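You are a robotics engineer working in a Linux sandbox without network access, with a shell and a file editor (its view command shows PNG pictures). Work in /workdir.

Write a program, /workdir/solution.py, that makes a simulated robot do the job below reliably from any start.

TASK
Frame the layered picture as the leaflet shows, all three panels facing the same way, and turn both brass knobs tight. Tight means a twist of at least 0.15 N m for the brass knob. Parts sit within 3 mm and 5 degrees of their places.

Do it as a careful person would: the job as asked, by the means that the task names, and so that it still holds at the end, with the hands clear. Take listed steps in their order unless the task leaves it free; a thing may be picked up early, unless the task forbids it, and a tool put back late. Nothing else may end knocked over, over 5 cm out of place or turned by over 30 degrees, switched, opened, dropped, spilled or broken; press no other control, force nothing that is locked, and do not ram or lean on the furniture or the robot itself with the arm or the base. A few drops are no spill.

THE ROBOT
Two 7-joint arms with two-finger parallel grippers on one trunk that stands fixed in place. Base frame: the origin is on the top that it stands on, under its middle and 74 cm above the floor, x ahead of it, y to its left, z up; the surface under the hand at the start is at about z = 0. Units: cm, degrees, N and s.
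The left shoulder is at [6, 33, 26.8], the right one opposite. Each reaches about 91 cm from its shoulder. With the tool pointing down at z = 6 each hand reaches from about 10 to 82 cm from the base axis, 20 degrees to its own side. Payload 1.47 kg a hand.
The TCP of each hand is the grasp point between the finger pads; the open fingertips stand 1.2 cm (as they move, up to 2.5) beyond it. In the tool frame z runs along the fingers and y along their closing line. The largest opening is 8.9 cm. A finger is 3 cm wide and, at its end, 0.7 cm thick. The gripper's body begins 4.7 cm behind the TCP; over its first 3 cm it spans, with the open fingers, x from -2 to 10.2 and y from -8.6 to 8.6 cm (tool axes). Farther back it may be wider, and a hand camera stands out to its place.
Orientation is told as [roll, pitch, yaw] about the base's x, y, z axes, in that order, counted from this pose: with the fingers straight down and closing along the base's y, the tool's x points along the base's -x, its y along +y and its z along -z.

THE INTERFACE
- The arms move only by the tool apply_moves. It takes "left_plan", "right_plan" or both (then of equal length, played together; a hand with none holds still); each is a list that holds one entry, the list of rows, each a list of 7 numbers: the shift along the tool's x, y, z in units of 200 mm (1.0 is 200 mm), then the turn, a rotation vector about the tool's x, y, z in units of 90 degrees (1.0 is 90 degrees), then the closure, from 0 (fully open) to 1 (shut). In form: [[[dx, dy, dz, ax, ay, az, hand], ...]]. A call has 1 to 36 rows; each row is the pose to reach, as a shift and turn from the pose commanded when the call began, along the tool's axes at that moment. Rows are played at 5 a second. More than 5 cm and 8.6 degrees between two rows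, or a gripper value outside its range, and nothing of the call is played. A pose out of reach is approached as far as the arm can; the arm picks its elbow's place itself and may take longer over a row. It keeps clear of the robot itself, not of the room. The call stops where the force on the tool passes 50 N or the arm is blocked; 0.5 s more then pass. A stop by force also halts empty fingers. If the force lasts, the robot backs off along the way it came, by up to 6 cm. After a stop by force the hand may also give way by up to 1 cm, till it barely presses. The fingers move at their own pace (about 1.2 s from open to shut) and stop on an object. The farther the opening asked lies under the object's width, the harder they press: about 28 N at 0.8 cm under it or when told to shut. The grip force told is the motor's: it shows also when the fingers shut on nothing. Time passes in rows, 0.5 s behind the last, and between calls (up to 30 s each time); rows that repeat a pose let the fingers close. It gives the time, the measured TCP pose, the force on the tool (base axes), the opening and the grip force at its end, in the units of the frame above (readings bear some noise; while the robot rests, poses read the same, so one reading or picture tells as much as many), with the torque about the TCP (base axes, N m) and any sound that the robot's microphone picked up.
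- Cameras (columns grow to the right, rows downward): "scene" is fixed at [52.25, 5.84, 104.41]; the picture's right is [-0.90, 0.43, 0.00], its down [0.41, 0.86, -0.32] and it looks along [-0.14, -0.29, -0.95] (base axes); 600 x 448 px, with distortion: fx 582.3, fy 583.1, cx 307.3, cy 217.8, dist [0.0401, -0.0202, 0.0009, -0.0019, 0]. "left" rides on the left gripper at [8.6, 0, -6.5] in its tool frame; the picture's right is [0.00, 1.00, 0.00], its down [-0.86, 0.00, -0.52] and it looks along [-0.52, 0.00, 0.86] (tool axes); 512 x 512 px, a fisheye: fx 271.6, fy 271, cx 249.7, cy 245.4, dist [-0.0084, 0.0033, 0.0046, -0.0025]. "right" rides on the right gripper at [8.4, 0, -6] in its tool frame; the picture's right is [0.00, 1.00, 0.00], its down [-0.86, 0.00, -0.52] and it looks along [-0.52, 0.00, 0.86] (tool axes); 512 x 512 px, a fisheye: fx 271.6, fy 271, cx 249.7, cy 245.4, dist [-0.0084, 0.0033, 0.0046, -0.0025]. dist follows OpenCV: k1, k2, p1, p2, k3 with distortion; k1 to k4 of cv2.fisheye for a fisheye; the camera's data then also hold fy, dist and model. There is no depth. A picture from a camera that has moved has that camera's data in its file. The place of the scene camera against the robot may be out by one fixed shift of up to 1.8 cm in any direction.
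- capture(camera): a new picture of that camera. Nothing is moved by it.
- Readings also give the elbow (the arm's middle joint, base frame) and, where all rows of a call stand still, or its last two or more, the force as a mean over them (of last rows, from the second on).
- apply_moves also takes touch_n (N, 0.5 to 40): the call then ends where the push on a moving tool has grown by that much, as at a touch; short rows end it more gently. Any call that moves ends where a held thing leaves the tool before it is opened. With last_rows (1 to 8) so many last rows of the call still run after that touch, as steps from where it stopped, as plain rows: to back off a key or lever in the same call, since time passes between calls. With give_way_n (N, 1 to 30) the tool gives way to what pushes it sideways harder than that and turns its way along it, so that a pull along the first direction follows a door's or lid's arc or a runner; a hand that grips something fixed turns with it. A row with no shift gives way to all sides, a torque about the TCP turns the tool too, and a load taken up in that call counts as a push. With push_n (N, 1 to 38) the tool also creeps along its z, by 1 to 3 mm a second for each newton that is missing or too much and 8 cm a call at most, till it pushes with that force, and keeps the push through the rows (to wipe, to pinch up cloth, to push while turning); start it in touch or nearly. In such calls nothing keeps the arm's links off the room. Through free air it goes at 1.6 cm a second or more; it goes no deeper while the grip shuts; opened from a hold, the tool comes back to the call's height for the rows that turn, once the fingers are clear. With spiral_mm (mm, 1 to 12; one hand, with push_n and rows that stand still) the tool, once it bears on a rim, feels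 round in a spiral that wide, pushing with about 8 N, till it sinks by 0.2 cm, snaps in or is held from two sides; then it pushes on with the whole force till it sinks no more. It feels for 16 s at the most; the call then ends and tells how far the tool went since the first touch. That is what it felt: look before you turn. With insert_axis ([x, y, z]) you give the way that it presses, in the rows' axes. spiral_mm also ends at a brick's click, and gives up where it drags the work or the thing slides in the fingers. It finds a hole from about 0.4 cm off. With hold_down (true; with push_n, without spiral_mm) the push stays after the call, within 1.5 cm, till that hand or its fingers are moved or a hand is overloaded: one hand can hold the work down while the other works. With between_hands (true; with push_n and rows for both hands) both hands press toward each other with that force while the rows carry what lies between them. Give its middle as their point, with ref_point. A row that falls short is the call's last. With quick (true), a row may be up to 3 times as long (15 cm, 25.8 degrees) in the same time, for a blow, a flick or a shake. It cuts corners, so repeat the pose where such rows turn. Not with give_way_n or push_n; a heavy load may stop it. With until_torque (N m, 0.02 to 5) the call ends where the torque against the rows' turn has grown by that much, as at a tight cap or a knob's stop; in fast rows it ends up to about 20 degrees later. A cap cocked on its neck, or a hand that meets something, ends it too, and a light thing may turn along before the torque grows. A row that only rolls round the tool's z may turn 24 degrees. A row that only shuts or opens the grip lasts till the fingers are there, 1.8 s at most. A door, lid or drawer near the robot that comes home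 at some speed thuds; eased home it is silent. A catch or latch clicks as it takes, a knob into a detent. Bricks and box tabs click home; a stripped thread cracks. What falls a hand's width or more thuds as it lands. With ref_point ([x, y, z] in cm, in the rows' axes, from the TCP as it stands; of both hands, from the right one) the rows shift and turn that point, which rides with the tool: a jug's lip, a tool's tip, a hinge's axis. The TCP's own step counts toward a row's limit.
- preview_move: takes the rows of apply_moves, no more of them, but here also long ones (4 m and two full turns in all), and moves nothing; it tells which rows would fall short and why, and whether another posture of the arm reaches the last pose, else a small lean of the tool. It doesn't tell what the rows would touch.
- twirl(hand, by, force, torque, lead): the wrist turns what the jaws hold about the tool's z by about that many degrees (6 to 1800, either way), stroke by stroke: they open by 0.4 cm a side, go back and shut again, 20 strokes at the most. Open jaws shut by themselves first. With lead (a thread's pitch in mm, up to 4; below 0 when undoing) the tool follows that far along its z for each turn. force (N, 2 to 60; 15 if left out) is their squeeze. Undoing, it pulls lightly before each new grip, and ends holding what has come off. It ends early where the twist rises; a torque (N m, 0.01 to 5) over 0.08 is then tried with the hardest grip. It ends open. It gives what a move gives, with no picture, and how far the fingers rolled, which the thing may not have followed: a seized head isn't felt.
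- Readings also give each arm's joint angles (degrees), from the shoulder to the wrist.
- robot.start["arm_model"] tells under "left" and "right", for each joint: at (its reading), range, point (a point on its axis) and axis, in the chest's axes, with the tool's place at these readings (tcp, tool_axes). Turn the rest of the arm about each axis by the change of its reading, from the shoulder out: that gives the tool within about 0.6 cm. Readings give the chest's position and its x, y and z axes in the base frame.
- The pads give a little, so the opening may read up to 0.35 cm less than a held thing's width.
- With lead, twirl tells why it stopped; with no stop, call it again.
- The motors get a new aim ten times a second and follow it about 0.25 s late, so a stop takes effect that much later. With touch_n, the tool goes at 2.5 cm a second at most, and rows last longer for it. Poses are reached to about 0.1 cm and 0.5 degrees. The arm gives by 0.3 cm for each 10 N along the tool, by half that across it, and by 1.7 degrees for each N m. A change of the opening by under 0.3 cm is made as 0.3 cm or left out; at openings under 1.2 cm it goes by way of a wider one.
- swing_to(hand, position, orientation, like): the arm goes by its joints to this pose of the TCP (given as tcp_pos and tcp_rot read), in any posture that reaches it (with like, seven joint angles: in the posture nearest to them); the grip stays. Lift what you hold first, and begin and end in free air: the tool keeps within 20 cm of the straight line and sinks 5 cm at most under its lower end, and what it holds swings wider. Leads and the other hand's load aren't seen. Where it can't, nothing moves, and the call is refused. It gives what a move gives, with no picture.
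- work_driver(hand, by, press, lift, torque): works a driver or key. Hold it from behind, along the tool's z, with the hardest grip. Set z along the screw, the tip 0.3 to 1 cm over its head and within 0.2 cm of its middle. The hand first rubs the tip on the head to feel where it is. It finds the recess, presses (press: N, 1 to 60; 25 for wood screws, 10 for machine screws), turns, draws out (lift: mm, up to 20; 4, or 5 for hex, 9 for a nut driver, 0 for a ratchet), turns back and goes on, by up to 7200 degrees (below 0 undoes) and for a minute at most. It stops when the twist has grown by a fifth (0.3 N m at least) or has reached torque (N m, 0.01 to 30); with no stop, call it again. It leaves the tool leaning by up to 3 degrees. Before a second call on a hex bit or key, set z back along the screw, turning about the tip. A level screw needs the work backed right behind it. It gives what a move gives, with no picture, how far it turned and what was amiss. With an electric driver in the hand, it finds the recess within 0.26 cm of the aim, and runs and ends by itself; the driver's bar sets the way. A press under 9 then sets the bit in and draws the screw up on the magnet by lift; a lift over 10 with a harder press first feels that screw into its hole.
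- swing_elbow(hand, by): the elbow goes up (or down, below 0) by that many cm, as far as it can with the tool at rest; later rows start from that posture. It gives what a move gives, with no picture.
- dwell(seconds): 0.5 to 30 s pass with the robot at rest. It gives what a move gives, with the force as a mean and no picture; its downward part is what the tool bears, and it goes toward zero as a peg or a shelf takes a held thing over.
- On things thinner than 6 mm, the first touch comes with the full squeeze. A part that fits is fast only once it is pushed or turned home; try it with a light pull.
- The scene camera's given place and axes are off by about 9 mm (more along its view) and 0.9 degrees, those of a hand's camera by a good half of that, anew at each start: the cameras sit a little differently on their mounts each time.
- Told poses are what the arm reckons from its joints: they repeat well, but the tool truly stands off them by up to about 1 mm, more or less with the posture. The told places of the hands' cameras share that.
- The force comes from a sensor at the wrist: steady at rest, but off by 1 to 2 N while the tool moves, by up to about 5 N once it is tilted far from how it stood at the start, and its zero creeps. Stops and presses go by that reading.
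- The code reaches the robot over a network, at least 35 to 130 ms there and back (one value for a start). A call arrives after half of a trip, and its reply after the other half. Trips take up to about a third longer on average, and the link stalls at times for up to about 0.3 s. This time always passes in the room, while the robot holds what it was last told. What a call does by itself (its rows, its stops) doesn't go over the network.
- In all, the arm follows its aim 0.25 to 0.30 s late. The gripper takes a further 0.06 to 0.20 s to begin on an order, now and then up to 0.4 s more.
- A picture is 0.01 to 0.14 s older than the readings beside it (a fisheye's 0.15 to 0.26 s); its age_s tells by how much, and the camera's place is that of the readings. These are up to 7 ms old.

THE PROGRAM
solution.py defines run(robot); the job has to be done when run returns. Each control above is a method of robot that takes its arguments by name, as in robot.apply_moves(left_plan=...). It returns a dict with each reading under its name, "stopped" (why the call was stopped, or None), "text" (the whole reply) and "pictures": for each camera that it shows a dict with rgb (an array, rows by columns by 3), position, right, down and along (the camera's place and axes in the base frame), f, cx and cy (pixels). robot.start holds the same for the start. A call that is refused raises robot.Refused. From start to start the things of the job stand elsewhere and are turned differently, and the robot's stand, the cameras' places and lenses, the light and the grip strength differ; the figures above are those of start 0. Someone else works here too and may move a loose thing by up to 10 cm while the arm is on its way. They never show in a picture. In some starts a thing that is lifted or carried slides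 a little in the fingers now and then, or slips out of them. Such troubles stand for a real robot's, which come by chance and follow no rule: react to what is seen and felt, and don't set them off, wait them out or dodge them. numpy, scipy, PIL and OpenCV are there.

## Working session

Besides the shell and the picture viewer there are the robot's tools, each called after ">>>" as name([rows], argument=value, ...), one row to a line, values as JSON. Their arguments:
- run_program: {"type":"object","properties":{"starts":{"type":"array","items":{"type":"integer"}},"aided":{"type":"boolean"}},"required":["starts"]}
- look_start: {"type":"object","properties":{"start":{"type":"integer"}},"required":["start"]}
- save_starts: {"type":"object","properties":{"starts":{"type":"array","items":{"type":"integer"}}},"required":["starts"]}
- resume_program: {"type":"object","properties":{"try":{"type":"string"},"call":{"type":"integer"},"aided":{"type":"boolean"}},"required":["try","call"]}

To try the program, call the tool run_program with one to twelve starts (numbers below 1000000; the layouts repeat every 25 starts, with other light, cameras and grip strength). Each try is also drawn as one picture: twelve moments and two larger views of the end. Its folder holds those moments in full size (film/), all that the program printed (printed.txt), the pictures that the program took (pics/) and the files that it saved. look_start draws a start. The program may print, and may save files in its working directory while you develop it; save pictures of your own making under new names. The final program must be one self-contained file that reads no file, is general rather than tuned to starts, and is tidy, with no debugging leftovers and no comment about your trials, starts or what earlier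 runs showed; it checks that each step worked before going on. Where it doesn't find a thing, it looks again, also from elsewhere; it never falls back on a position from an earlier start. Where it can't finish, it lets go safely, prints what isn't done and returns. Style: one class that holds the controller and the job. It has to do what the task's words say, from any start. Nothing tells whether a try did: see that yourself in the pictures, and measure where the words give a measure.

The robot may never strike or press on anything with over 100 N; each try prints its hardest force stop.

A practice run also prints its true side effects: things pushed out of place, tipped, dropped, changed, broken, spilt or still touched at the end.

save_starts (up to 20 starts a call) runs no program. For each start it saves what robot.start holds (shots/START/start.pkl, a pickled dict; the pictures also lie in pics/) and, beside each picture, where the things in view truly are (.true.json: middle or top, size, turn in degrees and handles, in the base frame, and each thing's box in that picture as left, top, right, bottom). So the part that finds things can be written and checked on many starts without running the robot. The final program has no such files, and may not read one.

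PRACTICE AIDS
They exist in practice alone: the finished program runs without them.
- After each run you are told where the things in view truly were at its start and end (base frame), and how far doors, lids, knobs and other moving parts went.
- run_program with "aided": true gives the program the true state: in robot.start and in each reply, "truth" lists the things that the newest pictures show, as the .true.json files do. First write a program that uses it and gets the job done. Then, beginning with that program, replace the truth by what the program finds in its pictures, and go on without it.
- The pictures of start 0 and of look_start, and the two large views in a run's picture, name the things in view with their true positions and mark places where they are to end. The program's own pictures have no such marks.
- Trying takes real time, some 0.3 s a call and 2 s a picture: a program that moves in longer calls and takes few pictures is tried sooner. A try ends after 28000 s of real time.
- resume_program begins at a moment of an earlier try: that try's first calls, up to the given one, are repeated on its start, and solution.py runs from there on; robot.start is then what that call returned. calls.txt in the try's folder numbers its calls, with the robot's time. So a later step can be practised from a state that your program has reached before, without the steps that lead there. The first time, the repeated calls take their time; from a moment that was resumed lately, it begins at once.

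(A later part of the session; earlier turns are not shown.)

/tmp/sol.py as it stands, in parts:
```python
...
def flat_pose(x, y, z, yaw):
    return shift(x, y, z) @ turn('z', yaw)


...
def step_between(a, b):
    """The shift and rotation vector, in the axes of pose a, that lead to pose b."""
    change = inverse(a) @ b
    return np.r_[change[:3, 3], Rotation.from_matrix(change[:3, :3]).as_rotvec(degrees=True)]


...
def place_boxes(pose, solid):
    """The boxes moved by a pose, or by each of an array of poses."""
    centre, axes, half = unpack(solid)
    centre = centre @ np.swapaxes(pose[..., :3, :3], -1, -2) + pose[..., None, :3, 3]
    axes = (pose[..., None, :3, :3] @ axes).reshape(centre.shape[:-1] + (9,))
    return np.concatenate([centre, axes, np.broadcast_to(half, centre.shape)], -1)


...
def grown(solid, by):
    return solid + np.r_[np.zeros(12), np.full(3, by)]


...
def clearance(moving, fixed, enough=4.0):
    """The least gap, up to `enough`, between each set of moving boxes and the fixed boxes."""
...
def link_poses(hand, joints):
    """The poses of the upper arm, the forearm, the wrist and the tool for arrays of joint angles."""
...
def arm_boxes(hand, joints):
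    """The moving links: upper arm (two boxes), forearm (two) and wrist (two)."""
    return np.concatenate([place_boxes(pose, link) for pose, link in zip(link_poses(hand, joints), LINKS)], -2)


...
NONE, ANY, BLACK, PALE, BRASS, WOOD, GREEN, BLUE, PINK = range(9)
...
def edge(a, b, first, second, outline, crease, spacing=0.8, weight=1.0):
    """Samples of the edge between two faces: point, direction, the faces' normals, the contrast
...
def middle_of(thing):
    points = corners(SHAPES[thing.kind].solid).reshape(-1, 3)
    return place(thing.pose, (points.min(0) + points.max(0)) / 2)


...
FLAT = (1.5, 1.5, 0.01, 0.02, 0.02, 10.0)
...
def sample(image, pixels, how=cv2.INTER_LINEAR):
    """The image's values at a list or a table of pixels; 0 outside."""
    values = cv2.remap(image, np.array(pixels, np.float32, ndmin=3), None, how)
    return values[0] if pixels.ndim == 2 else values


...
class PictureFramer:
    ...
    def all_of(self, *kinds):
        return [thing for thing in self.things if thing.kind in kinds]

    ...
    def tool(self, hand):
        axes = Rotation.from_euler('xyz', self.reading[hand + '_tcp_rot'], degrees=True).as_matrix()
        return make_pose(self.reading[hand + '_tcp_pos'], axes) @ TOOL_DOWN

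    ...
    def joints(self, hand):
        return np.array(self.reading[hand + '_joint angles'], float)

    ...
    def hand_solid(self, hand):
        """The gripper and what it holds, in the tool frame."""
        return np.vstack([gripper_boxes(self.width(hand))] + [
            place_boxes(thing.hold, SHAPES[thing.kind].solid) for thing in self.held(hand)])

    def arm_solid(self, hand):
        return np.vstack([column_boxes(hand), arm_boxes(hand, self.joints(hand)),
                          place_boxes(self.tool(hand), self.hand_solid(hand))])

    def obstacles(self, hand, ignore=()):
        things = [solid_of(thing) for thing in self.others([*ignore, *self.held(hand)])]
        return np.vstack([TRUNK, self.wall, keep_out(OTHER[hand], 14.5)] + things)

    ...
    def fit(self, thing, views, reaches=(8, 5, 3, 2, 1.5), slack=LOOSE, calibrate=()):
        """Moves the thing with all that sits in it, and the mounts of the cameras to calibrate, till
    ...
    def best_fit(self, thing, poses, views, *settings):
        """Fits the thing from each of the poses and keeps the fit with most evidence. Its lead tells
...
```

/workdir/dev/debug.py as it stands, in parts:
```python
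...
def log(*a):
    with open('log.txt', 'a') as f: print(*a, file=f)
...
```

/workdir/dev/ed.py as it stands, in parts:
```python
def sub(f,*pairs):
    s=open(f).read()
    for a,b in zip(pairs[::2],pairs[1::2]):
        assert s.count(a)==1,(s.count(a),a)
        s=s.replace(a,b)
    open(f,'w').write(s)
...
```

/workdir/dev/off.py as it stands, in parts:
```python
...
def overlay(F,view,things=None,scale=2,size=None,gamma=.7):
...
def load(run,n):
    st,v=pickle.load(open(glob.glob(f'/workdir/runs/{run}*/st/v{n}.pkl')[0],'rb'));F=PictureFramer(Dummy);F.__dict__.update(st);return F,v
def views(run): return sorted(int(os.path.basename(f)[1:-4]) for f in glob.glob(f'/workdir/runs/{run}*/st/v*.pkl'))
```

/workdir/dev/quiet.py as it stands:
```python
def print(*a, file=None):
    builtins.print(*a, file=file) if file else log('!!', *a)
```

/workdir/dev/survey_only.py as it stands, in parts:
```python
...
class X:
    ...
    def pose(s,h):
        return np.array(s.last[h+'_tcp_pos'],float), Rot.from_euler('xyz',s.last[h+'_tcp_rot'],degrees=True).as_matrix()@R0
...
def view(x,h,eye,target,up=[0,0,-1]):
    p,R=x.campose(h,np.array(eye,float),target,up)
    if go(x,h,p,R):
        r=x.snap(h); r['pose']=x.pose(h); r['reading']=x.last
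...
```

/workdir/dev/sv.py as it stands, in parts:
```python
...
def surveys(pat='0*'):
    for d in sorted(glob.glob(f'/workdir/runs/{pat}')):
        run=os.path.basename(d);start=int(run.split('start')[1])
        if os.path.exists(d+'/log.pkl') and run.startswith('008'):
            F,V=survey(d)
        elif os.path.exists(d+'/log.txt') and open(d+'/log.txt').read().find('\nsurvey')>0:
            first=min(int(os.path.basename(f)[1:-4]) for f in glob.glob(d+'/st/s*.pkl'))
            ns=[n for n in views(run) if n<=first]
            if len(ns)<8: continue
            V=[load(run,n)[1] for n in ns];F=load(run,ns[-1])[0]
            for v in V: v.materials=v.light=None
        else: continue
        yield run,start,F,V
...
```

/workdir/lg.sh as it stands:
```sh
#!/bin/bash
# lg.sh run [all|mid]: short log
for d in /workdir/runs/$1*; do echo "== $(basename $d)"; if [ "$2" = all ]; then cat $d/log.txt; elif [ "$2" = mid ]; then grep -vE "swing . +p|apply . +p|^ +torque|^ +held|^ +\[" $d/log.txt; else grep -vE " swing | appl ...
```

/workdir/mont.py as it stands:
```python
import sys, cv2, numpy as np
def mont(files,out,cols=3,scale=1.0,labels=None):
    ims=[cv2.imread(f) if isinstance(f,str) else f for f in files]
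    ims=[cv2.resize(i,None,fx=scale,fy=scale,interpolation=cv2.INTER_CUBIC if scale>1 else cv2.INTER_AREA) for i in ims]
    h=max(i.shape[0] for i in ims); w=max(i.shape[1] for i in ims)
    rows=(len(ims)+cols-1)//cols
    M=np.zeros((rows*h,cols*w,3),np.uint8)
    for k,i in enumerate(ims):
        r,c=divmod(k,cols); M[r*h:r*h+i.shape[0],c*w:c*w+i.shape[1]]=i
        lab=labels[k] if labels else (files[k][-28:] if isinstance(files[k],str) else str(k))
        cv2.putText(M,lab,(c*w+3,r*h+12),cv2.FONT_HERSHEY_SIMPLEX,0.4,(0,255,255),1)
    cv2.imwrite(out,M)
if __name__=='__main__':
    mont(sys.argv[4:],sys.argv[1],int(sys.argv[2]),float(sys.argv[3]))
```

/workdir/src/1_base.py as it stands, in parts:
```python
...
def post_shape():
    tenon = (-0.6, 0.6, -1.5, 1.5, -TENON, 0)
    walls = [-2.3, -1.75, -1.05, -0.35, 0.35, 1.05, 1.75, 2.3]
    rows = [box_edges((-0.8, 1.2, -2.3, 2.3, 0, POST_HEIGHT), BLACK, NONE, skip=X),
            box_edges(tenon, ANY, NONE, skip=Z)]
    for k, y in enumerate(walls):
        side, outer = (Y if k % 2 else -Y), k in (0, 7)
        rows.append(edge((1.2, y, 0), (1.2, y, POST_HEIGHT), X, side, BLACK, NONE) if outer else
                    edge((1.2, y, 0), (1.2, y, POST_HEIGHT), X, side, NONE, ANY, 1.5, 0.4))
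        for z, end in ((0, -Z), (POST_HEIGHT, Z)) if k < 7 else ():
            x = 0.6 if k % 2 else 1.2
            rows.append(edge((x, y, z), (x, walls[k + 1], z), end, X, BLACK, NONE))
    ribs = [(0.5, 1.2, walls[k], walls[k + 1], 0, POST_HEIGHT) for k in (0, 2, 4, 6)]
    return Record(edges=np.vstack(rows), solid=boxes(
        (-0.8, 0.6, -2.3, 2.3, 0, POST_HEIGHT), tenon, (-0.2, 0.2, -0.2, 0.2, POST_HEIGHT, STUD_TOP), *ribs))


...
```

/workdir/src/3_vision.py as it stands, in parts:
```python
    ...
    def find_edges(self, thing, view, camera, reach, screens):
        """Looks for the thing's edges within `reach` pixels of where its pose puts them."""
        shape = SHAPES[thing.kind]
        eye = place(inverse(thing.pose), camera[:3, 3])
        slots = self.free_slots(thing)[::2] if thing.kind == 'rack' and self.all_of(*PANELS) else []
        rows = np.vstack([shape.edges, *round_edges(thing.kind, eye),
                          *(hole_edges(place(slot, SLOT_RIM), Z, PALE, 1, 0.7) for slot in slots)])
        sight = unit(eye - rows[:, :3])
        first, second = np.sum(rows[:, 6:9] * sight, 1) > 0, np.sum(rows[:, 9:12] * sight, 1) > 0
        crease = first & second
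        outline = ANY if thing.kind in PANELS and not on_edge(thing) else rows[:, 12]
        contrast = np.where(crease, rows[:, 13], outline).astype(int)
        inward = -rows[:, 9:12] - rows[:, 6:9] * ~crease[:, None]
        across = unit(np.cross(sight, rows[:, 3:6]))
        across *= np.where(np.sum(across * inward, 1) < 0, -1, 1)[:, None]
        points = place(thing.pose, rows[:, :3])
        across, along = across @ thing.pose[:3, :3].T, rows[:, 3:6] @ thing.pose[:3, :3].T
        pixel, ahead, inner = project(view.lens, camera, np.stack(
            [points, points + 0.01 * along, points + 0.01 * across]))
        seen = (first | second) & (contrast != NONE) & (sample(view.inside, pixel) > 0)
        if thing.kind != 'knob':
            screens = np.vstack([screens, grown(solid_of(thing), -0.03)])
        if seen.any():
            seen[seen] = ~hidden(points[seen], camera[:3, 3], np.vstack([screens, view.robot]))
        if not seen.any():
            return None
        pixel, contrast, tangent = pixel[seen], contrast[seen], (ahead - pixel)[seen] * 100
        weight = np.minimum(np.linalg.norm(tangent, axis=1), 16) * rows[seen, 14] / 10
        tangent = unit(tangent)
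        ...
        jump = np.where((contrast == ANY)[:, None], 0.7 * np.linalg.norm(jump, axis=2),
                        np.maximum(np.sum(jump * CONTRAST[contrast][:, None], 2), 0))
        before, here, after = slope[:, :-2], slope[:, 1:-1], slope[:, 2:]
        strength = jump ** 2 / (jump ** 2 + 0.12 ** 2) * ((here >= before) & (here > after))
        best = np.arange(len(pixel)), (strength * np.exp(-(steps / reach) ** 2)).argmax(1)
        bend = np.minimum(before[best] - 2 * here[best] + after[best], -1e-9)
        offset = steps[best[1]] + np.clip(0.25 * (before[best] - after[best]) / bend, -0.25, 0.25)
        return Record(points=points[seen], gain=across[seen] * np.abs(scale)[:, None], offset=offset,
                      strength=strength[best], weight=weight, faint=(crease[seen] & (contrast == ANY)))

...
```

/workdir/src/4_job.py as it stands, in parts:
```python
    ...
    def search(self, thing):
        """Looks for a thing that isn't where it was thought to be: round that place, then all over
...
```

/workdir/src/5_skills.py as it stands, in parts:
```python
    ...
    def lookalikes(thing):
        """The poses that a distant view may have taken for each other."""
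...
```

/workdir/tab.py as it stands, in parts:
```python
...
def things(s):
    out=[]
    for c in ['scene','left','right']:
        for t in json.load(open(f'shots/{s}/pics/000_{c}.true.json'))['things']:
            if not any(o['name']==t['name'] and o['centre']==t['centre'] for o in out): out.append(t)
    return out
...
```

View /workdir/runs/038_start724/film.png

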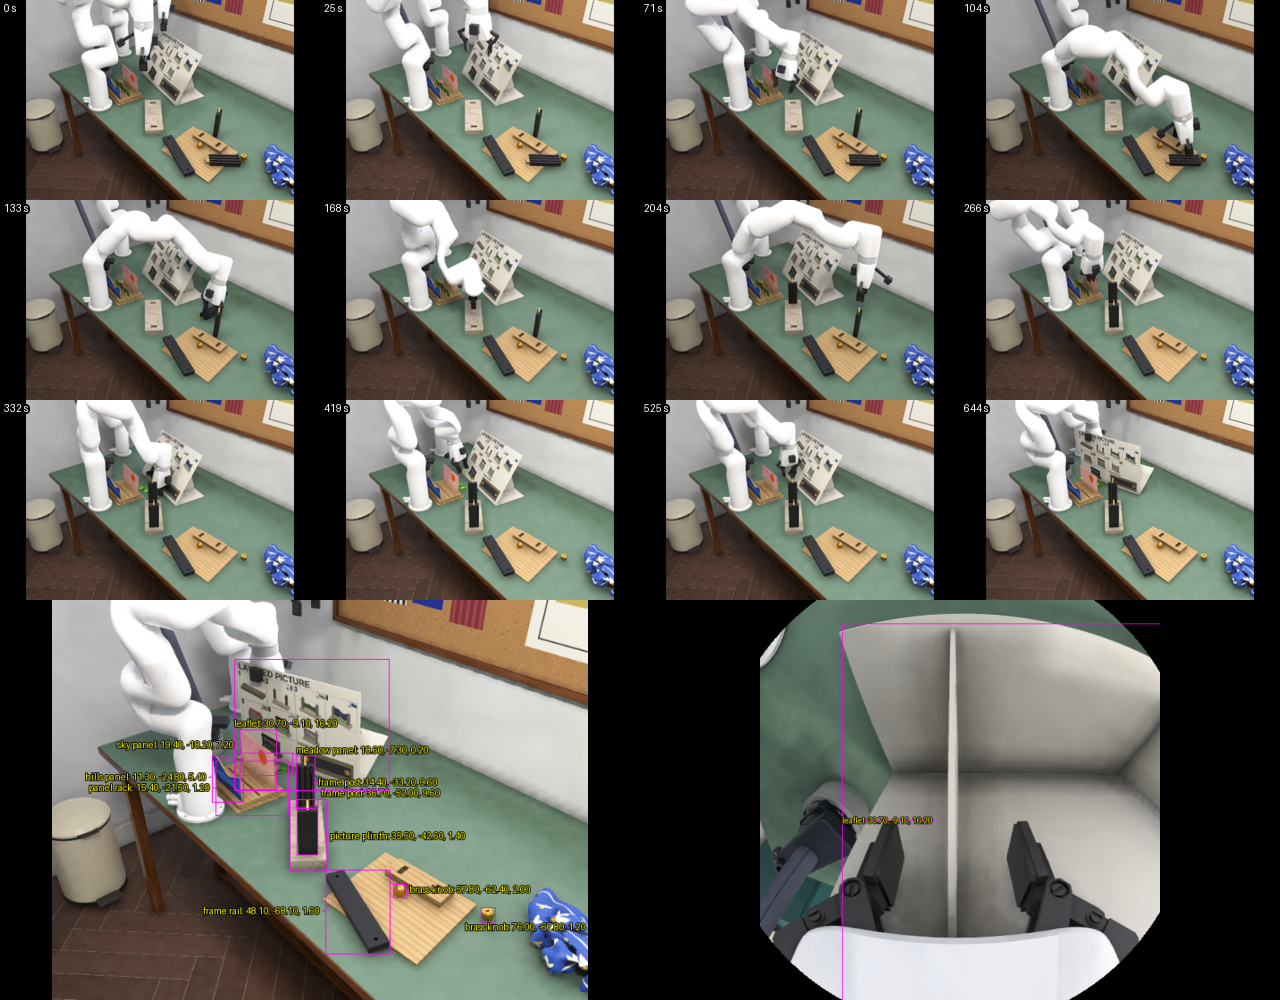

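```bash
cd /workdir && ./lg.sh 038_start724 all | grep -n "passed its limit" | head -3;  ./lg.sh 038_start724 all | grep -B12 -A4 -m1 "passed its limit"; cat runs/038_start724/printed.txt | head -30; python3 - <<'E'
exec(open('/workdir/dev/off.py').read())
F,v=load('038_start724',views('038_start724')[-1])
for t in F.things: print(t.kind, middle_of(t), t.pose[:3,3], np.degrees(np.arctan2(t.pose[1,0],t.pose[0,0])))
print(views('038_start724'))
E
```

```text
225: #233 t433 apply r p[26.55 -13.8 3.21] F[0 .9 .2] w0.0 STOP row 1: the force on the tool passed its limit at 50 N (the readings are from after the stop) stops so far=1, the hardest at 50 N
320: #338 t637 apply r p[19.44 -4.13 19.31] F[-.7 -.1 -1.5] w6.32 STOP row 5: the force on the tool passed its limit at 52 N (the readings are from after the stop) stops so far=2, the hardest at 52 N
321:!! Trying again: the right arm was stopped: row 5: the force on the tool passed its limit at 52 N (the readings are from after the stop); the commanded pose is now the measured one.
 #218 find_again meadow 2 [22.84 -10.29 .38] err[-.16 -.09 .18] tilt 95.8/90
 #219 t409 swing r p[32.57 -18.09 12.62] F[-.2 -.4 .4] w0.0 
 #222 t412 swing r p[25.46 -5.04 8.97] F[-.7 -.8 .6] w0.0 
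 #224 examine meadow m0.65 lead0.0 [22.88 -10.36 .22] err[-.12 -.16 .02] tilt 91.9/90
 #224 pick meadow right cost6.7 lean45 [-20 -13. 34. 148. 42. 80 -147.] grasp [5.09 -2.79 2.28] [-.71 .71 0]
 #225 t419 apply r p[25.47 -5.05 8.95] F[-.5 -1. .3] w5.95 
 #226 t421 apply r p[25.44 -5.04 23.93] F[-.6 -1.1 -.1] w5.95 
 #227 t423 swing r p[26.51 -13.83 19.66] F[0 .5 .5] w5.95 
 #228 t424 apply r p[26.54 -13.84 14.75] F[.1 .8 .6] w5.95 
 #230 ref meadow m0.65 seen49 [.02 -.02 -.02 0 0 .03] err[-.12 -.19 .04] tilt 91.9/90
 #231 t426 apply r p[26.54 -13.83 14.72] F[-.1 .9 .5] w5.95 
 #232 t432 apply r {'touch_n': 5} p[26.51 -13.83 3.05] F[.2 .6 .7] w5.95 
 #233 t433 apply r p[26.55 -13.8 3.21] F[0 .9 .2] w0.0 STOP row 1: the force on the tool passed its limit at 50 N (the readings are from after the stop) stops so far=1, the hardest at 50 N
 #234 t435 apply r p[26.64 -13.81 3.21] F[.1 1. .4] w5.95 stops so far=1, the hardest at 50 N
 #235 t436 apply r p[26.61 -13.96 14.74] F[-.1 .8 .2] w5.95 stops so far=1, the hardest at 50 N
!! Trying again: the meadow was not grasped.
 #236 t439 swing r p[26.29 -10.55 14.84] F[.1 -.2 .2] w5.95 stops so far=1, the hardest at 50 N
leaflet [42.84 -8.53 13.28] [42.84 -8.53 -0.  ] -56.364960833444975
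plinth [ 35.49 -42.53   1.39] [ 35.49 -42.53  -0.01] 97.07826788154497
rack [ 15.74 -20.57   1.24] [ 15.74 -20.57   0.04] 126.60315863018567
sky [ 19.95 -17.43   7.24] [ 19.94 -17.43   1.04] -53.43913741205151
hills [ 11.63 -23.77   5.41] [ 11.54 -23.68   1.03] -53.33676226638214
meadow [19.13 -4.76  0.27] [17.36 -6.44  0.41] -46.563130253838025
board [ 57.78 -64.75   1.3 ] [ 57.78 -64.75  -0.  ] -40.00282400289436
rail [ 48.2  -68.21   1.68] [ 48.2  -68.21   1.68] 115.73877263890108
post [ 36.63 -52.     9.59] [ 36.64 -52.17   2.79] 96.98933967734217
post [ 34.32 -33.09   9.58] [ 34.31 -32.89   2.78] -83.16874659875896
knob [ 57.87 -62.46   1.97] [ 57.87 -62.46   1.99] 0.001198373444814511
knob [ 76.01 -67.82   1.62] [ 76.01 -67.82   1.64] -0.0017234521484113742
[5, 8, 11, 14, 17, 20, 23, 26, 29, 33, 36, 39, 42, 45, 48, 52, 57, 68, 75, 78, 81, 91, 94, 107, 110, 113, 116, 120, 128, 131, 142, 145, 150, 154, 161, 175, 178, 181, 184, 198, 201, 204, 207, 215, 218, 221, 224, 230, 239, 242, 245, 248, 251, 255, 264, 267, 270, 273, 278, 286, 289, 292, 295, 299, 302, 305, 313, 316, 319]
```

```bash
cd /workdir && python3 - <<'E'
exec(open('/workdir/dev/off.py').read())
F,v=load('038_start724',319)
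print(F.tool('left')[:3,3], F.joints('left'), F.parked)
q=np.array([[61,17,5,102,10,78,32.]])
solid=np.concatenate([arm_boxes('right',q),place_boxes(link_poses('right',q)[3],F.hand_solid('right'))],1)
print(clearance(solid,grown(F.arm_solid('left'),1)), clearance(solid,F.obstacles('right')))
F,v1=load('038_start722',136);F,v2=load('038_start722',139)
p=[t for t in F.all_of('post') if not t.done][0]
F.fit(F.plinth,[v1,v2],slack=FLAT)
ims=[]
for pose in F.lookalikes(p):
    p.pose=pose; f=F.fit(p,[v1,v2],(5,3,2,1.5)); print(f.match,f.evidence,f.seen,step_between(pose,f.pose))
    ims+=[overlay(F,v,[p],2.5,(400,400)) for v in (v1,v2)]
cv2.imwrite('v/a.png',np.hstack(ims))
E
```

```text
[30.29 18.93 40.  ] [ 28.9 -35.8   0.8 120.2   0.4  95.6  -0.4] {'left'}
[-4.59] [4.]
0.7291496331978081 26.173967401350563 67.11022651808237 [ 0.01  0.    0.01 -0.03 -0.05  0.34]
0.6765826044001483 30.343408076286916 64.22331981788398 [-0.02  0.   -0.02  0.2   0.13  0.32]
```

View /workdir/v/a.png

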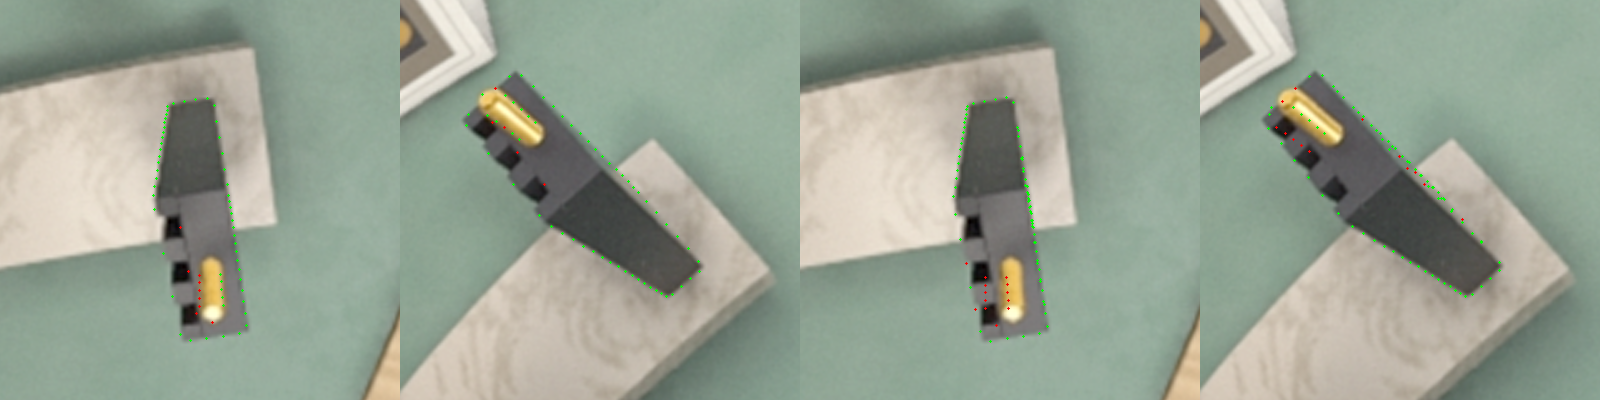

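```bash
cd /workdir && cat dev/ed.py && cat > dev/flip.py <<'E'
exec(open('/workdir/dev/off.py').read())
import re
for d in sorted(glob.glob('/workdir/runs/'+sys.argv[1])):
    run=os.path.basename(d); vs=views(run); out=[]
    for l in open(d+'/log.txt'):
        m=re.match(r' #(\d+) examine post True',l)
        if not m: continue
        n=int(m[1]); k=vs.index(n)
        F,v2=load(run,n); _,v1=load(run,vs[k-1])
        c=np.array(re.search(r'\[([^\]]*)\]',l)[1].split(),float)
        p=min(F.all_of('post'),key=lambda t:np.linalg.norm(middle_of(t)-c))
        if k+1>=len(vs): continue
        G,_=load(run,vs[k+1]); q=G.things[[t is p for t in F.things].index(True)]
        if p.base: F.fit(p.base,[v1,v2],slack=FLAT)
        f=F.best_fit(p,[p.pose, p.pose @ flat_pose(0.4, 0, 0, 180)],[v1,v2],(10, 7, 5, 3, 2, 1.5))
        out.append(f"{'s' if p.pose[2,2]>.9 else 'l'}{'b' if p.base else ''}{np.sign(p.pose[:3,0]@q.pose[:3,0])*f.lead:.0f}")
    print(run,*out)
E
time python3 dev/flip.py '03[58]*'
```

```text
def sub(f,*pairs):
    s=open(f).read()
    for a,b in zip(pairs[::2],pairs[1::2]):
        assert s.count(a)==1,(s.count(a),a)
        s=s.replace(a,b)
    open(f,'w').write(s)
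def block(f,a,b,new):
    s=open(f).read();i=s.index(a);j=s.index(b,i+1) if b else len(s);open(f,'w').write(s[:i]+new+s[j:])
B,M,V,J,K,D='src/1_base.py','src/2_motion.py','src/3_vision.py','src/4_job.py','src/5_skills.py','dev/debug.py'
035_start602 l33 sb4 s18 sb10
035_start604 l17 l18 sb17 l23 l38 l17 sb8
035_start605 l34 sb28 s30 sb12
035_start607 l14 l13 sb20 s18 sb18
035_start608 l36 sb17 s16 sb8
035_start609 l30 sb9 s20 sb11
035_start611 l25 sb16 l21 sb16
035_start613 l20 l33 sb30 l33 sb16 sb32
035_start614 l36 sb25 sb10 s16 sb8
035_start615 l18 sb18 s11 sb11
035_start618 l43 sb24 s23 sb28
035_start623 l39 l39 l35 sb13 s16 sb20
038_start700 s14 sb11 s29 sb21
038_start701 l19 sb8 l47 sb8 sb21
038_start702 l15 sb2 s10 sb14
038_start703 l28 sb6 s5 sb7
038_start707 l22 l23 sb16 s20 sb20
038_start709 l12 sb13 s9 sb11
038_start711 l20 sb18 l19 sb19
038_start713 l21 sb5 l24 l35 sb31
038_start716 s29 sb24 s17 sb10
038_start720 l19 sb23 s14 sb19
038_start722 l11 l22 sb22 s19 sb5
038_start724 l25 l22 sb27 s20 sb13
real	0m18.678s
user	0m15.466s
sys	0m0.769s
```

```bash
cd /workdir && cp -r src /tmp/src_038 && python3 - <<'E'
exec(open('/workdir/dev/ed.py').read())
sub(V,"""        first, second = np.sum(rows[:, 6:9] * sight, 1) > 0, np.sum(rows[:, 9:12] * sight, 1) > 0
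        crease = first & second
""","""        first, second = np.sum(rows[:, 6:9] * sight, 1), np.sum(rows[:, 9:12] * sight, 1)
        crease = (first > 0) & (second > 0)
""","""        seen = (first | second) & (contrast != NONE) & (sample(view.inside, pixel) > 0)
""","""        faint = crease & (contrast == ANY)
        seen = np.where(faint, first > 0.25, (first > 0) | (second > 0))
        seen &= (contrast != NONE) & (sample(view.inside, pixel) > 0)
""","faint=(crease[seen] & (contrast == ANY)))","faint=faint[seen])")
E
python3 dev/flip.py '03[58]*' > /tmp/a1; python3 - <<'E'
exec(open('/workdir/dev/ed.py').read())
sub(B,"""            x = 0.6 if k % 2 else 1.2
            rows.append(edge((x, y, z), (x, walls[k + 1], z), end, X, BLACK, NONE))
""","""            x, contrasts = (0.6, (ANY, ANY)) if k % 2 else (1.2, (BLACK, NONE))
            rows.append(edge((x, y, z), (x, walls[k + 1], z), end, X, *contrasts))
            rows += [] if outer else [edge((0.6, y, z), (1.2, y, z), end, side, ANY, ANY)]
""")
E
python3 dev/flip.py '03[58]*' | cut -d' ' -f2- | paste /tmp/a1 -
```

```text
035_start602 l33 sb5 s14 sb8	l35 sb19 s21 sb13
035_start604 l17 l18 sb18 l23 l38 l17 sb9	l18 l21 sb27 l27 l40 l20 sb20
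035_start605 l34 sb24 s26 sb12	l44 sb33 s38 sb18
035_start607 l14 l13 sb11 s18 sb12	l14 l16 sb20 s27 sb22
035_start608 l36 sb10 s17 sb8	l37 sb20 s26 sb16
035_start609 l30 sb9 s20 sb11	l31 sb17 s27 sb15
035_start611 l25 sb16 l21 sb16	l24 sb18 l22 sb25
035_start613 l20 l33 sb30 l33 sb16 sb31	l21 l33 sb33 l36 sb24 sb42
035_start614 l36 sb17 sb9 s16 sb8	l36 sb23 sb17 s23 sb19
035_start615 l18 sb17 s8 sb11	l24 sb27 s21 sb17
035_start618 l43 sb20 s17 sb27	l43 sb29 s28 sb39
035_start623 l39 l39 l35 sb14 s15 sb14	l42 l42 l37 sb21 s18 sb25
038_start700 s16 sb11 s26 sb15	s30 sb18 s25 sb25
038_start701 l19 sb8 l47 sb7 sb20	l21 sb14 l49 sb17 sb28
038_start702 l15 sb5 s5 sb15	l16 sb18 s16 sb19
038_start703 l28 sb6 s8 sb7	l32 sb12 s20 sb12
038_start707 l22 l23 sb12 s20 sb14	l24 l22 sb19 s27 sb25
038_start709 l12 sb13 s8 sb11	l15 sb21 s18 sb18
038_start711 l20 sb18 l19 sb19	l19 sb24 l21 sb25
038_start713 l21 sb10 l24 l35 sb32	l25 sb21 l21 l34 sb33
038_start716 s26 sb23 s17 sb10	s36 sb25 s24 sb20
038_start720 l19 sb21 s15 sb20	l20 sb28 s25 sb27
038_start722 l11 l22 sb16 s18 sb-4	l11 l25 sb25 s29 sb-14
038_start724 l25 l22 sb27 s21 sb13	l28 l24 sb36 s28 sb21
```

```bash
cd /workdir && ./lg.sh 038_start703 | sed -n '/INSTALL meadow/,$p' | head -60; cat runs/038_start703/printed.txt | head; ls runs/038_start703; grep -c . runs/038_start703/calls.txt
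```

```text
#118 INSTALL meadow t192
 #126 examine meadow m0.78 lead0.3 [13.09 -16.66 3.46] err[-.01 .04 -.24] tilt .0/0
 #126 pick meadow right cost5.5 lean12 [29. -25. 3. 160 -162. -45. -127.] grasp [3.25 0 5.6] [-.17 0 -.98]
 #133 ref rack m0.66 seen255 [-.06 .02 .01 0 0 -.01] err[.05 -.04 .02] tilt .0/0
 #138 put meadow final=True cost2.4 lean10 [13. -49. -3. 150 -11. 84. -54.]
 #141 DROP meadow from [18.26 -7.03 21.44]
!! Trying again: the meadow slipped out of the fingers.
 #152 find_again meadow 2 [19.13 -7.15 .2] err[-.17 -.15 0] tilt 89.7/90
 #159 examine meadow m0.69 lead0.0 [19.11 -7.09 .2] err[-.19 -.09 0] tilt 89.6/90
 #159 push
!! Trying again: no way was found to take hold of the meadow.
 #166 examine meadow m0.62 lead0.0 [19.14 -7.12 .19] err[-.16 -.12 -.01] tilt 92.7/90
 #166 push
!! Trying again: no way was found to take hold of the meadow.
 #173 examine meadow m0.69 lead0.0 [19.22 -7.19 .21] err[-.08 -.19 .01] tilt 90.1/90
 #173 push
 #181 pushed err[5.25 -9.48 .01] tilt 90.1/90
 #187 find_again meadow 2 [12.3 -15.58 3.26] err[-7.1 -8.48 3.06] tilt 5.8/90
 #194 examine meadow False m0.27 lead0.0 [12.3 -15.58 3.26] err[-7.1 -8.48 3.06] tilt 5.8/90
 #200 find_again meadow 2 [19.59 -6.91 .1] err[.19 .19 -.1] tilt 94.2/90
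 #213 examine meadow m0.50 lead0.0 [19.36 -7.3 .25] err[-.04 -.2 .05] tilt 91.9/90
 #213 push
!! Trying again: no way was found to take hold of the meadow.
 #220 examine meadow m0.60 lead0.0 [19.23 -7.34 .19] err[-.17 -.24 -.01] tilt 90.6/90
 #220 push
 #226 pushed err[5.23 -9.65 -.01] tilt 90.6/90
 #232 find_again meadow 2 [19.28 -7.26 .19] err[-.12 -.16 -.01] tilt 95.6/90
 #238 examine meadow m0.63 lead0.0 [19.27 -7.28 .16] err[-.13 -.18 -.04] tilt 91.8/90
 #238 push
 #244 pushed err[5.26 -9.6 -.04] tilt 91.8/90
 #250 find_again meadow 2 [19.4 -7.28 .54] err[0 -.18 .34] tilt 104.3/90
 #256 examine meadow m0.60 lead0.0 [19.29 -7.28 .21] err[-.11 -.18 .01] tilt 93.9/90
 #256 push
 #264 pushed err[5.26 -9.61 .01] tilt 93.9/90
 #270 find_again meadow 2 [19.39 -7.25 .44] err[-.01 -.15 .24] tilt 102.7/90
 #276 examine meadow m0.64 lead0.0 [19.3 -7.27 .23] err[-.1 -.17 .03] tilt 94.2/90
 #276 push
 #284 pushed err[5.3 -9.58 .03] tilt 94.2/90
 #290 find_again meadow 2 [19.32 -7.26 .2] err[-.08 -.16 0] tilt 96.8/90
 #296 examine meadow m0.64 lead0.0 [19.26 -7.3 .21] err[-.14 -.2 .01] tilt 92.3/90
 #296 push
 #302 pushed err[5.27 -9.61 .01] tilt 92.3/90
 #308 find_again meadow 2 [19.38 -7.27 .35] err[-.02 -.17 .15] tilt 101.4/90
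 #314 examine meadow m0.62 lead0.0 [19.3 -7.29 .18] err[-.1 -.19 -.02] tilt 93.7/90
 #314 push
 #322 pushed err[5.28 -9.61 -.02] tilt 93.7/90
 #328 find_again meadow 2 [19.34 -7.27 .37] err[-.06 -.17 .17] tilt 100.9/90
 #334 examine meadow m0.61 lead0.0 [19.32 -7.29 .19] err[-.08 -.19 -.01] tilt 93.7/90
 #334 push
 #342 pushed err[5.31 -9.61 -.01] tilt 93.7/90
 #348 find_again meadow 2 [19.27 -7.25 -.01] err[-.13 -.15 -.21] tilt 88.9/90
 #354 examine meadow m0.77 lead0.0 [19.33 -7.33 .15] err[-.07 -.23 -.05] tilt 93.7/90
 #354 push
 #360 pushed err[5.31 -9.65 -.05] tilt 93.7/90
 #366 find_again meadow 2 [19.28 -7.25 .18] err[-.12 -.15 -.02] tilt 95.9/90
 #372 examine meadow m0.64 lead0.0 [19.26 -7.3 .21] err[-.14 -.2 .01] tilt 92.2/90
 #372 push
 #378 pushed err[5.26 -9.6 .01] tilt 92.2/90
!! the meadow could not be brought to its place
!! done 2 calls 378 pics 83 real 2240 cpu 414
calls.txt
film
film.png
log.txt
pics
printed.txt
solution.py
st
378
```

```bash
cd /workdir && ./lg.sh 038_start703 all | sed -n '/#173 push/,/#181 pushed/p;/#220 push/,/#226 pushed/p' | head -30; python3 - <<'E'
exec(open('/workdir/dev/off.py').read())
for run in ['038_start703']:
    last=None
    for n in views(run):
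        F,v=load(run,n)
        tr=F.reading.get('truth') or []
        for u in tr:
            if u['name']=='leaflet' and (last is None or np.abs(np.array(u['centre'])-last).max()>.3): last=np.array(u['centre']); print(n,F.reading['time_s'],u['centre'],u.get('yaw'),u.get('turn'))
E
```

```text
 #173 push
 #174 t370 apply r p[25.79 -11.19 19.75] F[-.6 -.6 -.5] w0.0 
 #175 t375 swing r p[12.05 2.25 32.13] F[.2 0 -.5] w0.0 UNLIKE [100 -1. -22. 101. 3. 106. -143.] [87. 0 -9. 101. 3. 106. -143.] 
 #176 t377 apply r p[12. 2.28 17.17] F[.1 -.1 -.3] w0.0 
 #177 t382 apply r {'touch_n': 4} p[12.06 2.3 6.42] F[0 .1 -.2] w0.0 
 #178 t385 apply r {'touch_n': 2} p[12.05 2.28 5.48] F[.2 -.1 -.2] w0.0 
 #179 t392 apply r {'touch_n': 3} p[17.47 -7. 5.43] F[.2 -.3 -.2] w0.0 
 #180 t396 apply r {'touch_n': 3} p[19.77 -11.14 5.45] F[.1 0 -.5] w0.0 
 #181 t400 apply r p[19.84 -11.16 17.12] F[.2 -.2 -.4] w0.0 
 #181 pushed err[5.25 -9.48 .01] tilt 90.1/90
 #220 push
 #221 t511 swing r p[12.03 2.13 17.24] F[.2 0 -.7] w0.0 
 #222 t516 apply r {'touch_n': 4} p[12.08 2.1 6.52] F[-.1 .2 -.7] w0.0 
 #223 t519 apply r {'touch_n': 2} p[12.06 2.13 5.53] F[.1 .2 -.5] w0.0 
 #224 t527 apply r {'touch_n': 3} p[17.46 -7.25 5.54] F[0 .5 -.7] w0.0 
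 #225 t530 apply r {'touch_n': 3} p[19.84 -11.39 5.52] F[-.2 .3 -.8] w0.0 
 #226 t533 apply r p[19.85 -11.42 17.22] F[.2 .1 -.9] w0.0 
 #226 pushed err[5.23 -9.65 -.01] tilt 90.6/90
5 6.9 [36.1, -5.0, 13.3] -43.0 None
184 402.9 [40.2, -8.7, 13.3] -40.0 None
```

View /workdir/runs/038_start703/film.png

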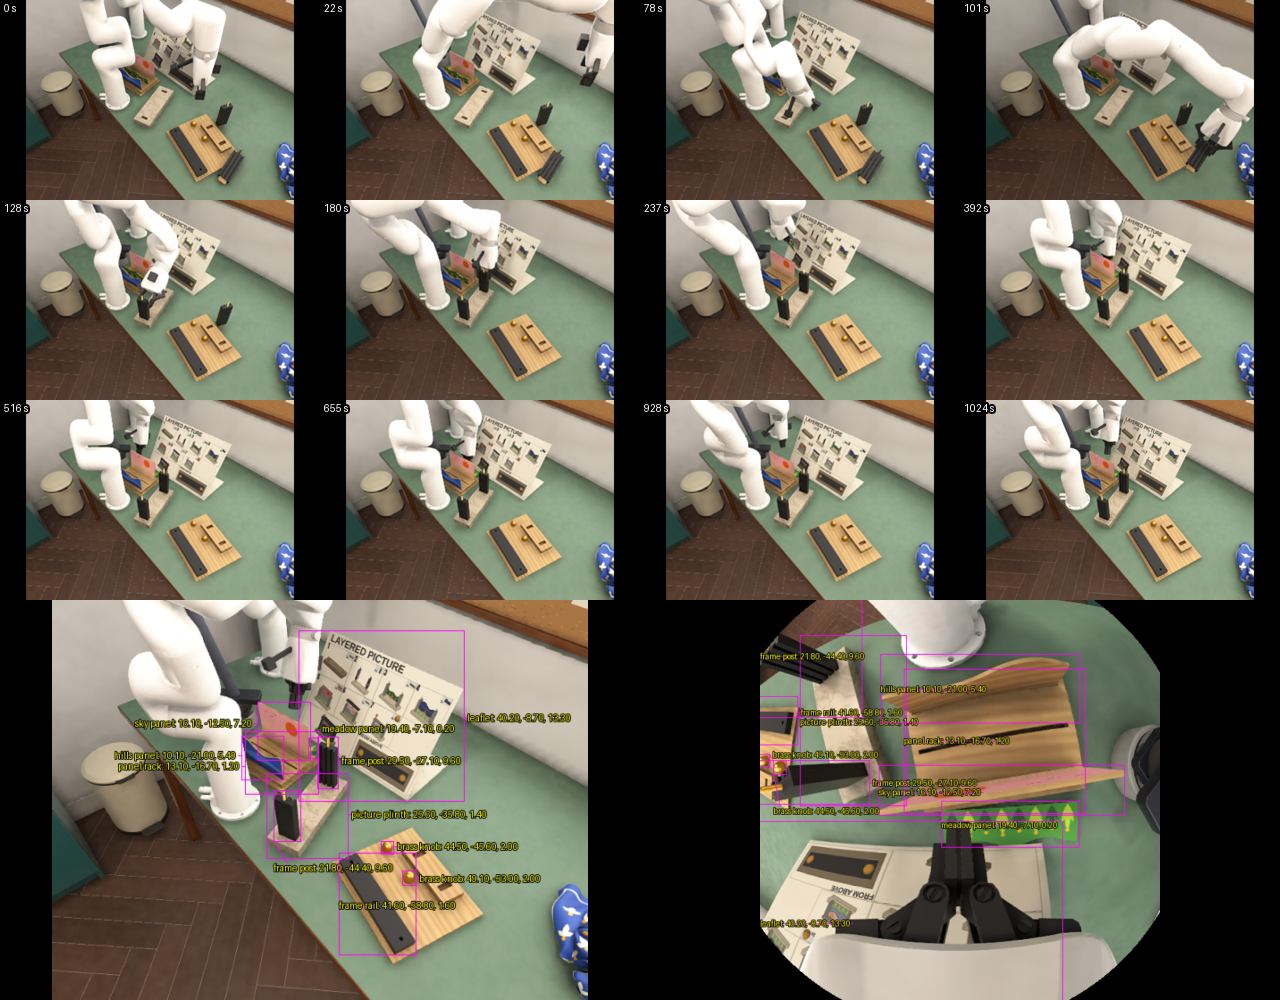

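```bash
cd /workdir && for r in 701 702 709; do ./lg.sh 038_start$r | sed -n '1p;/DROP/,$p' | grep -v ' ref ' | cut -c1-150 | head -48; done
```

```text
== 038_start701
 #211 DROP meadow from [47.38 -24.76 21.52]
!! Trying again: the meadow slipped out of the fingers.
 #219 find_again meadow 2 [50.17 -22.15 .12] err[.27 -.05 -.08] tilt 93.1/90
 #227 examine meadow m0.61 lead0.0 [50.18 -22.04 .03] err[.28 .06 -.17] tilt 84.8/90
 #227 push
 #232 pushed err[.91 -.29 -.17] tilt 84.8/90
 #238 find_again meadow 2 [49.71 -25.67 0] err[.21 -.07 -.2] tilt 86.8/90
 #244 examine meadow m0.62 lead0.0 [49.7 -25.6 -.06] err[.2 0 -.26] tilt 83.3/90
 #244 push
 #250 pushed err[.32 -.65 -.26] tilt 83.3/90
 #256 find_again meadow 2 [49.69 -21.05 .18] err[.29 .05 -.02] tilt 90.9/90
 #262 examine meadow m0.78 lead0.0 [49.72 -21.02 .2] err[.32 .08 0] tilt 89.6/90
 #262 pick meadow right cost4.6 lean0 [21. 2. -11. 129. 0 49. 99.] grasp [-4.5 -2.28 2.29] [0 1. 0]
!! Trying again: the meadow was not grasped.
 #282 examine meadow m0.60 lead0.0 [48.99 -20.93 .2] err[.19 -.03 0] tilt 89.3/90
 #282 push
 #288 pushed err[-5.04 .36 0] tilt 89.3/90
 #294 find_again meadow 2 [49. -20.86 .14] err[.2 .04 -.06] tilt 89.3/90
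 #301 examine meadow m0.83 lead0.0 [49.02 -20.9 .2] err[.22 0 0] tilt 89.7/90
 #301 push
 #306 pushed err[-5.01 .39 0] tilt 89.7/90
 #312 find_again meadow 2 [49. -20.84 .12] err[.2 .06 -.08] tilt 89.3/90
 #319 examine meadow m0.84 lead0.0 [49.05 -20.89 .22] err[.25 .01 .02] tilt 89.7/90
 #319 push
 #324 pushed err[-4.99 .41 .02] tilt 89.7/90
 #330 find_again meadow 2 [49. -20.86 .12] err[.2 .04 -.08] tilt 89.4/90
 #337 examine meadow m0.84 lead0.0 [49.03 -20.89 .2] err[.23 .01 0] tilt 89.6/90
 #337 push
 #342 pushed err[-5.01 .4 0] tilt 89.6/90
 #349 find_again meadow 2 [48.89 -20.91 .02] err[.09 -.01 -.18] tilt 93.6/90
 #357 examine meadow m0.64 lead0.0 [48.94 -20.91 .23] err[.14 -.01 .03] tilt 93.8/90
 #357 push
 #362 pushed err[-5.1 .38 .03] tilt 93.8/90
 #368 find_again meadow 2 [49.01 -20.88 .15] err[.21 .02 -.05] tilt 89.5/90
 #375 examine meadow m0.83 lead0.0 [49.05 -20.89 .2] err[.25 .01 0] tilt 89.8/90
 #375 push
 #380 pushed err[-4.99 .4 0] tilt 89.8/90
 #386 find_again meadow 2 [49.02 -20.84 .14] err[.22 .06 -.06] tilt 89.2/90
 #393 examine meadow m0.83 lead0.0 [49.04 -20.88 .2] err[.24 .02 0] tilt 89.7/90
 #393 push
 #398 pushed err[-4.99 .41 0] tilt 89.7/90
 #405 find_again meadow 2 [48.87 -20.91 .1] err[.07 -.01 -.1] tilt 94.5/90
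 #413 examine meadow m0.74 lead0.0 [48.93 -20.92 .25] err[.13 -.02 .05] tilt 94.2/90
 #413 push
 #418 pushed err[-5.1 .38 .05] tilt 94.2/90
 #424 find_again meadow 2 [49.04 -20.86 .12] err[.24 .04 -.08] tilt 89.4/90
 #431 examine meadow m0.85 lead0.0 [49.03 -20.91 .21] err[.23 -.01 .01] tilt 89.7/90
== 038_start702
 #282 DROP sky from [33.13 -30.87 23.49]
!! Trying again: the sky slipped out of the fingers.
 #290 find_again sky 2 [32.44 -34. 5.27] err[.14 0 -.03] tilt 32.9/33
 #296 examine sky m0.70 lead0.0 [32.47 -34.03 5.26] err[.17 -.03 -.04] tilt 32.8/33
 #296 push
!! Trying again: no way was found to take hold of the sky.
 #302 examine sky m0.68 lead0.0 [32.45 -34.01 5.3] err[.15 -.01 0] tilt 32.9/33
 #302 push
!! Trying again: no way was found to take hold of the sky.
 #308 examine sky m0.71 lead0.0 [32.43 -34. 5.3] err[.13 0 0] tilt 32.9/33
 #308 push
!! Trying again: no way was found to take hold of the sky.
 #314 examine sky m0.71 lead0.0 [32.44 -34.03 5.3] err[.14 -.03 0] tilt 32.9/33
 #314 push
!! Trying again: no way was found to take hold of the sky.
 #320 examine sky m0.72 lead0.0 [32.47 -34.02 5.31] err[.17 -.02 .01] tilt 32.8/33
 #320 push
!! Trying again: no way was found to take hold of the sky.
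 #326 examine sky m0.72 lead0.0 [32.42 -34.01 5.3] err[.12 -.01 0] tilt 32.9/33
 #326 push
!! Trying again: no way was found to take hold of the sky.
 #332 examine sky m0.70 lead0.0 [32.43 -34.01 5.29] err[.13 -.01 -.01] tilt 32.9/33
 #332 push
!! Trying again: no way was found to take hold of the sky.
 #338 examine sky m0.70 lead0.0 [32.43 -34.02 5.28] err[.13 -.02 -.02] tilt 32.9/33
 #338 push
!! Trying again: no way was found to take hold of the sky.
 #344 examine sky m0.71 lead0.0 [32.45 -34.01 5.3] err[.15 -.01 0] tilt 32.8/33
 #344 push
!! Trying again: no way was found to take hold of the sky.
 #350 examine sky m0.71 lead0.0 [32.43 -34.01 5.31] err[.13 -.01 .01] tilt 32.8/33
 #350 push
!! Trying again: no way was found to take hold of the sky.
 #356 examine sky m0.70 lead0.0 [32.42 -34.04 5.28] err[.12 -.04 -.02] tilt 32.9/33
 #356 push
!! Trying again: no way was found to take hold of the sky.
 #362 examine sky m0.71 lead0.0 [32.43 -34.05 5.3] err[.13 -.05 0] tilt 32.9/33
 #362 push
!! Trying again: no way was found to take hold of the sky.
 #368 examine sky m0.71 lead0.0 [32.43 -34.04 5.32] err[.13 -.04 .02] tilt 32.9/33
 #368 push
!! Trying again: no way was found to take hold of the sky.
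!! the sky could not be brought to its place
!! done 4 calls 368 pics 79 real 1622 cpu 199
== 038_start709
 #146 DROP meadow from [50.74 -46.2 33.26]
!! Trying again: the meadow slipped out of the fingers.
 #154 find_again meadow 2 [48.88 -45.52 .66] err[-.22 .08 .06] tilt 90.7/88
 #160 examine meadow m0.66 lead0.0 [48.94 -45.68 .68] err[-.16 -.08 .08] tilt 88.2/88
 #160 pick meadow right cost3.4 lean3 [-16. 1. 0 131. -2. 45. 71.] grasp [0 1.81 2.7] [0 -1. 0]
 #169 put meadow final=False cost22.4 lean0 [-18. -37. 2. 146. 1. 71. -72.]
 #187 examine meadow m0.79 lead0.0 [34.3 -40.66 15.59] err[.2 -.16 .09] tilt 89.9/90
 #187 pick meadow right cost1.5 lean90 [48. 13. 1. 142. -50 106. -108.] grasp [-1.12 0 4.64] [.77 0 -.64]
 #199 put meadow final=False cost21.5 lean90 [49. 13. -1. 143. -49. 107. -109.]
 #219 examine meadow False m0.18 lead0.0 [34.23 -40.59 15.47] err[-1.17 -4.59 12.47] tilt 90.0/90
 #226 examine plinth m0.56 lead0.0 [34.26 -40.65 1.37] err[-.04 -.05 -.03] tilt .0/0
 #234 find_again meadow 2 [35.25 -36.15 3.22] err[-.15 -.15 .22] tilt 94.7/90
 #243 examine meadow m0.76 lead0.0 [35.28 -36.1 3.17] err[-.12 -.1 .17] tilt 94.6/90
 #243 pick meadow right cost3.5 lean5 [2. -42. 0 154. -5. 71. 36.] grasp [4.5 1.33 2.28] [0 -1. 0]
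 #254 put meadow final=False cost22.2 lean0 [-25. -39. 1. 148. 0 71. -80]
 #272 examine meadow m0.63 lead0.0 [34.33 -40.87 15.63] err[.33 -.07 .13] tilt 90.3/90
 #272 pick meadow right cost1.6 lean90 [48. 15. 1. 141. -50 106. -108.] grasp [-1.87 0 4.58] [.77 0 -.64]
 #284 put meadow final=False cost21.5 lean90 [45. 14. 4. 141. -50 108. -109.]
 #303 examine meadow False m0.20 lead0.0 [34.23 -40.6 15.47] err[-8.77 3.1 13.47] tilt 90.0/91
 #310 examine plinth m0.55 lead0.0 [34.29 -40.66 1.37] err[-.01 -.06 -.03] tilt .1/0
 #318 find_again meadow 2 [42.93 -43.89 2.08] err[-.07 -.19 .08] tilt 90.8/91
 #326 examine meadow m0.75 lead0.0 [42.9 -43.91 2.16] err[-.1 -.21 .16] tilt 89.2/91
 #326 pick meadow right cost1.5 lean12 [-26. -2. 7. 131. 5. 62. 16.] grasp [0 1.21 2.7] [0 -1. 0]
 #335 put meadow final=False cost21.6 lean0 [-18. -37. 2. 147. 1. 70 -72.]
 #353 examine meadow m0.80 lead0.0 [34.35 -40.61 15.59] err[.15 -.11 .09] tilt 89.4/90
 #353 pick meadow right cost1.4 lean89 [42. 13. 6. 142. -50 107. -108.] grasp [-1.12 0 4.64] [.77 0 -.64]
 #365 put meadow final=False cost21.5 lean90 [49. 13. 0 142. -50 107. -109.]
 #385 examine meadow False m0.20 lead0.0 [34.26 -40.6 15.45] err[-1.44 1.9 12.45] tilt 89.9/90
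 #392 examine plinth m0.56 lead0.0 [34.27 -40.65 1.36] err[-.03 -.05 -.04] tilt .1/0
 #400 find_again meadow 2 [35.82 -42.26 3.12] err[.12 .24 .12] tilt 90.4/90
 #408 examine meadow m0.77 lead0.0 [35.83 -42.29 3.12] err[.13 .21 .12] tilt 90.4/90
 #408 pick meadow right cost3.4 lean15 [-10 -31. -7. 152. -10 45. -161.] grasp [-5.35 -1.64 2.29] [-.26 .97 0]
!! Trying again: the meadow was not grasped.
 #424 examine meadow m0.70 lead0.0 [35.77 -42.33 3.11] err[.07 .17 .11] tilt 90.0/90
 #424 pick meadow right cost3.0 lean1 [7. -23. -23. 139. -10 62. 17.] grasp [-4.5 -1.33 2.29] [0 1. 0]
 #433 put meadow final=False cost22.3 lean0 [-17. -39. -6. 148. -4. 71. 104.]
 #450 examine meadow m0.73 lead0.0 [34.42 -40.65 15.57] err[.12 -.15 .07] tilt 90.3/90
 #450 pick meadow right cost1.5 lean90 [50 15. -1. 142. -49. 106. -108.] grasp [1.12 0 4.64] [-.77 0 -.64]
 #460 put meadow final=False cost21.5 lean90 [47. 13. 1. 142. -50 107. -109.]
 #480 examine meadow False m0.15 lead0.0 [34.25 -40.6 15.45] err[-7.15 -1.9 12.55] tilt 89.9/93
 #495 examine plinth m0.47 lead0.0 [34.35 -40.66 1.37] err[.05 -.06 -.03] tilt .1/0
 #501 find_again meadow 2 [41.7 -38.45 2.59] err[.3 .25 -.31] tilt 97.3/93
 #509 examine meadow m0.61 lead0.0 [41.49 -38.49 2.91] err[.09 .21 .01] tilt 91.9/93
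 #509 pick meadow right cost3.0 lean16 [-16. 5. 3. 123. 5. 67. 9.] grasp [4.5 1.33 2.28] [0 -1. 0]
 #520 put meadow final=False cost22.3 lean0 [-17. -39. -5. 147. -3. 71. 104.]
 #537 examine meadow m0.67 lead0.0 [34.43 -40.69 15.56] err[.13 -.19 .06] tilt 91.0/90
 #537 pick meadow right cost1.5 lean91 [55. 15. -7. 142. -49. 105. -108.] grasp [-1.12 0 4.64] [.77 0 -.64]
```

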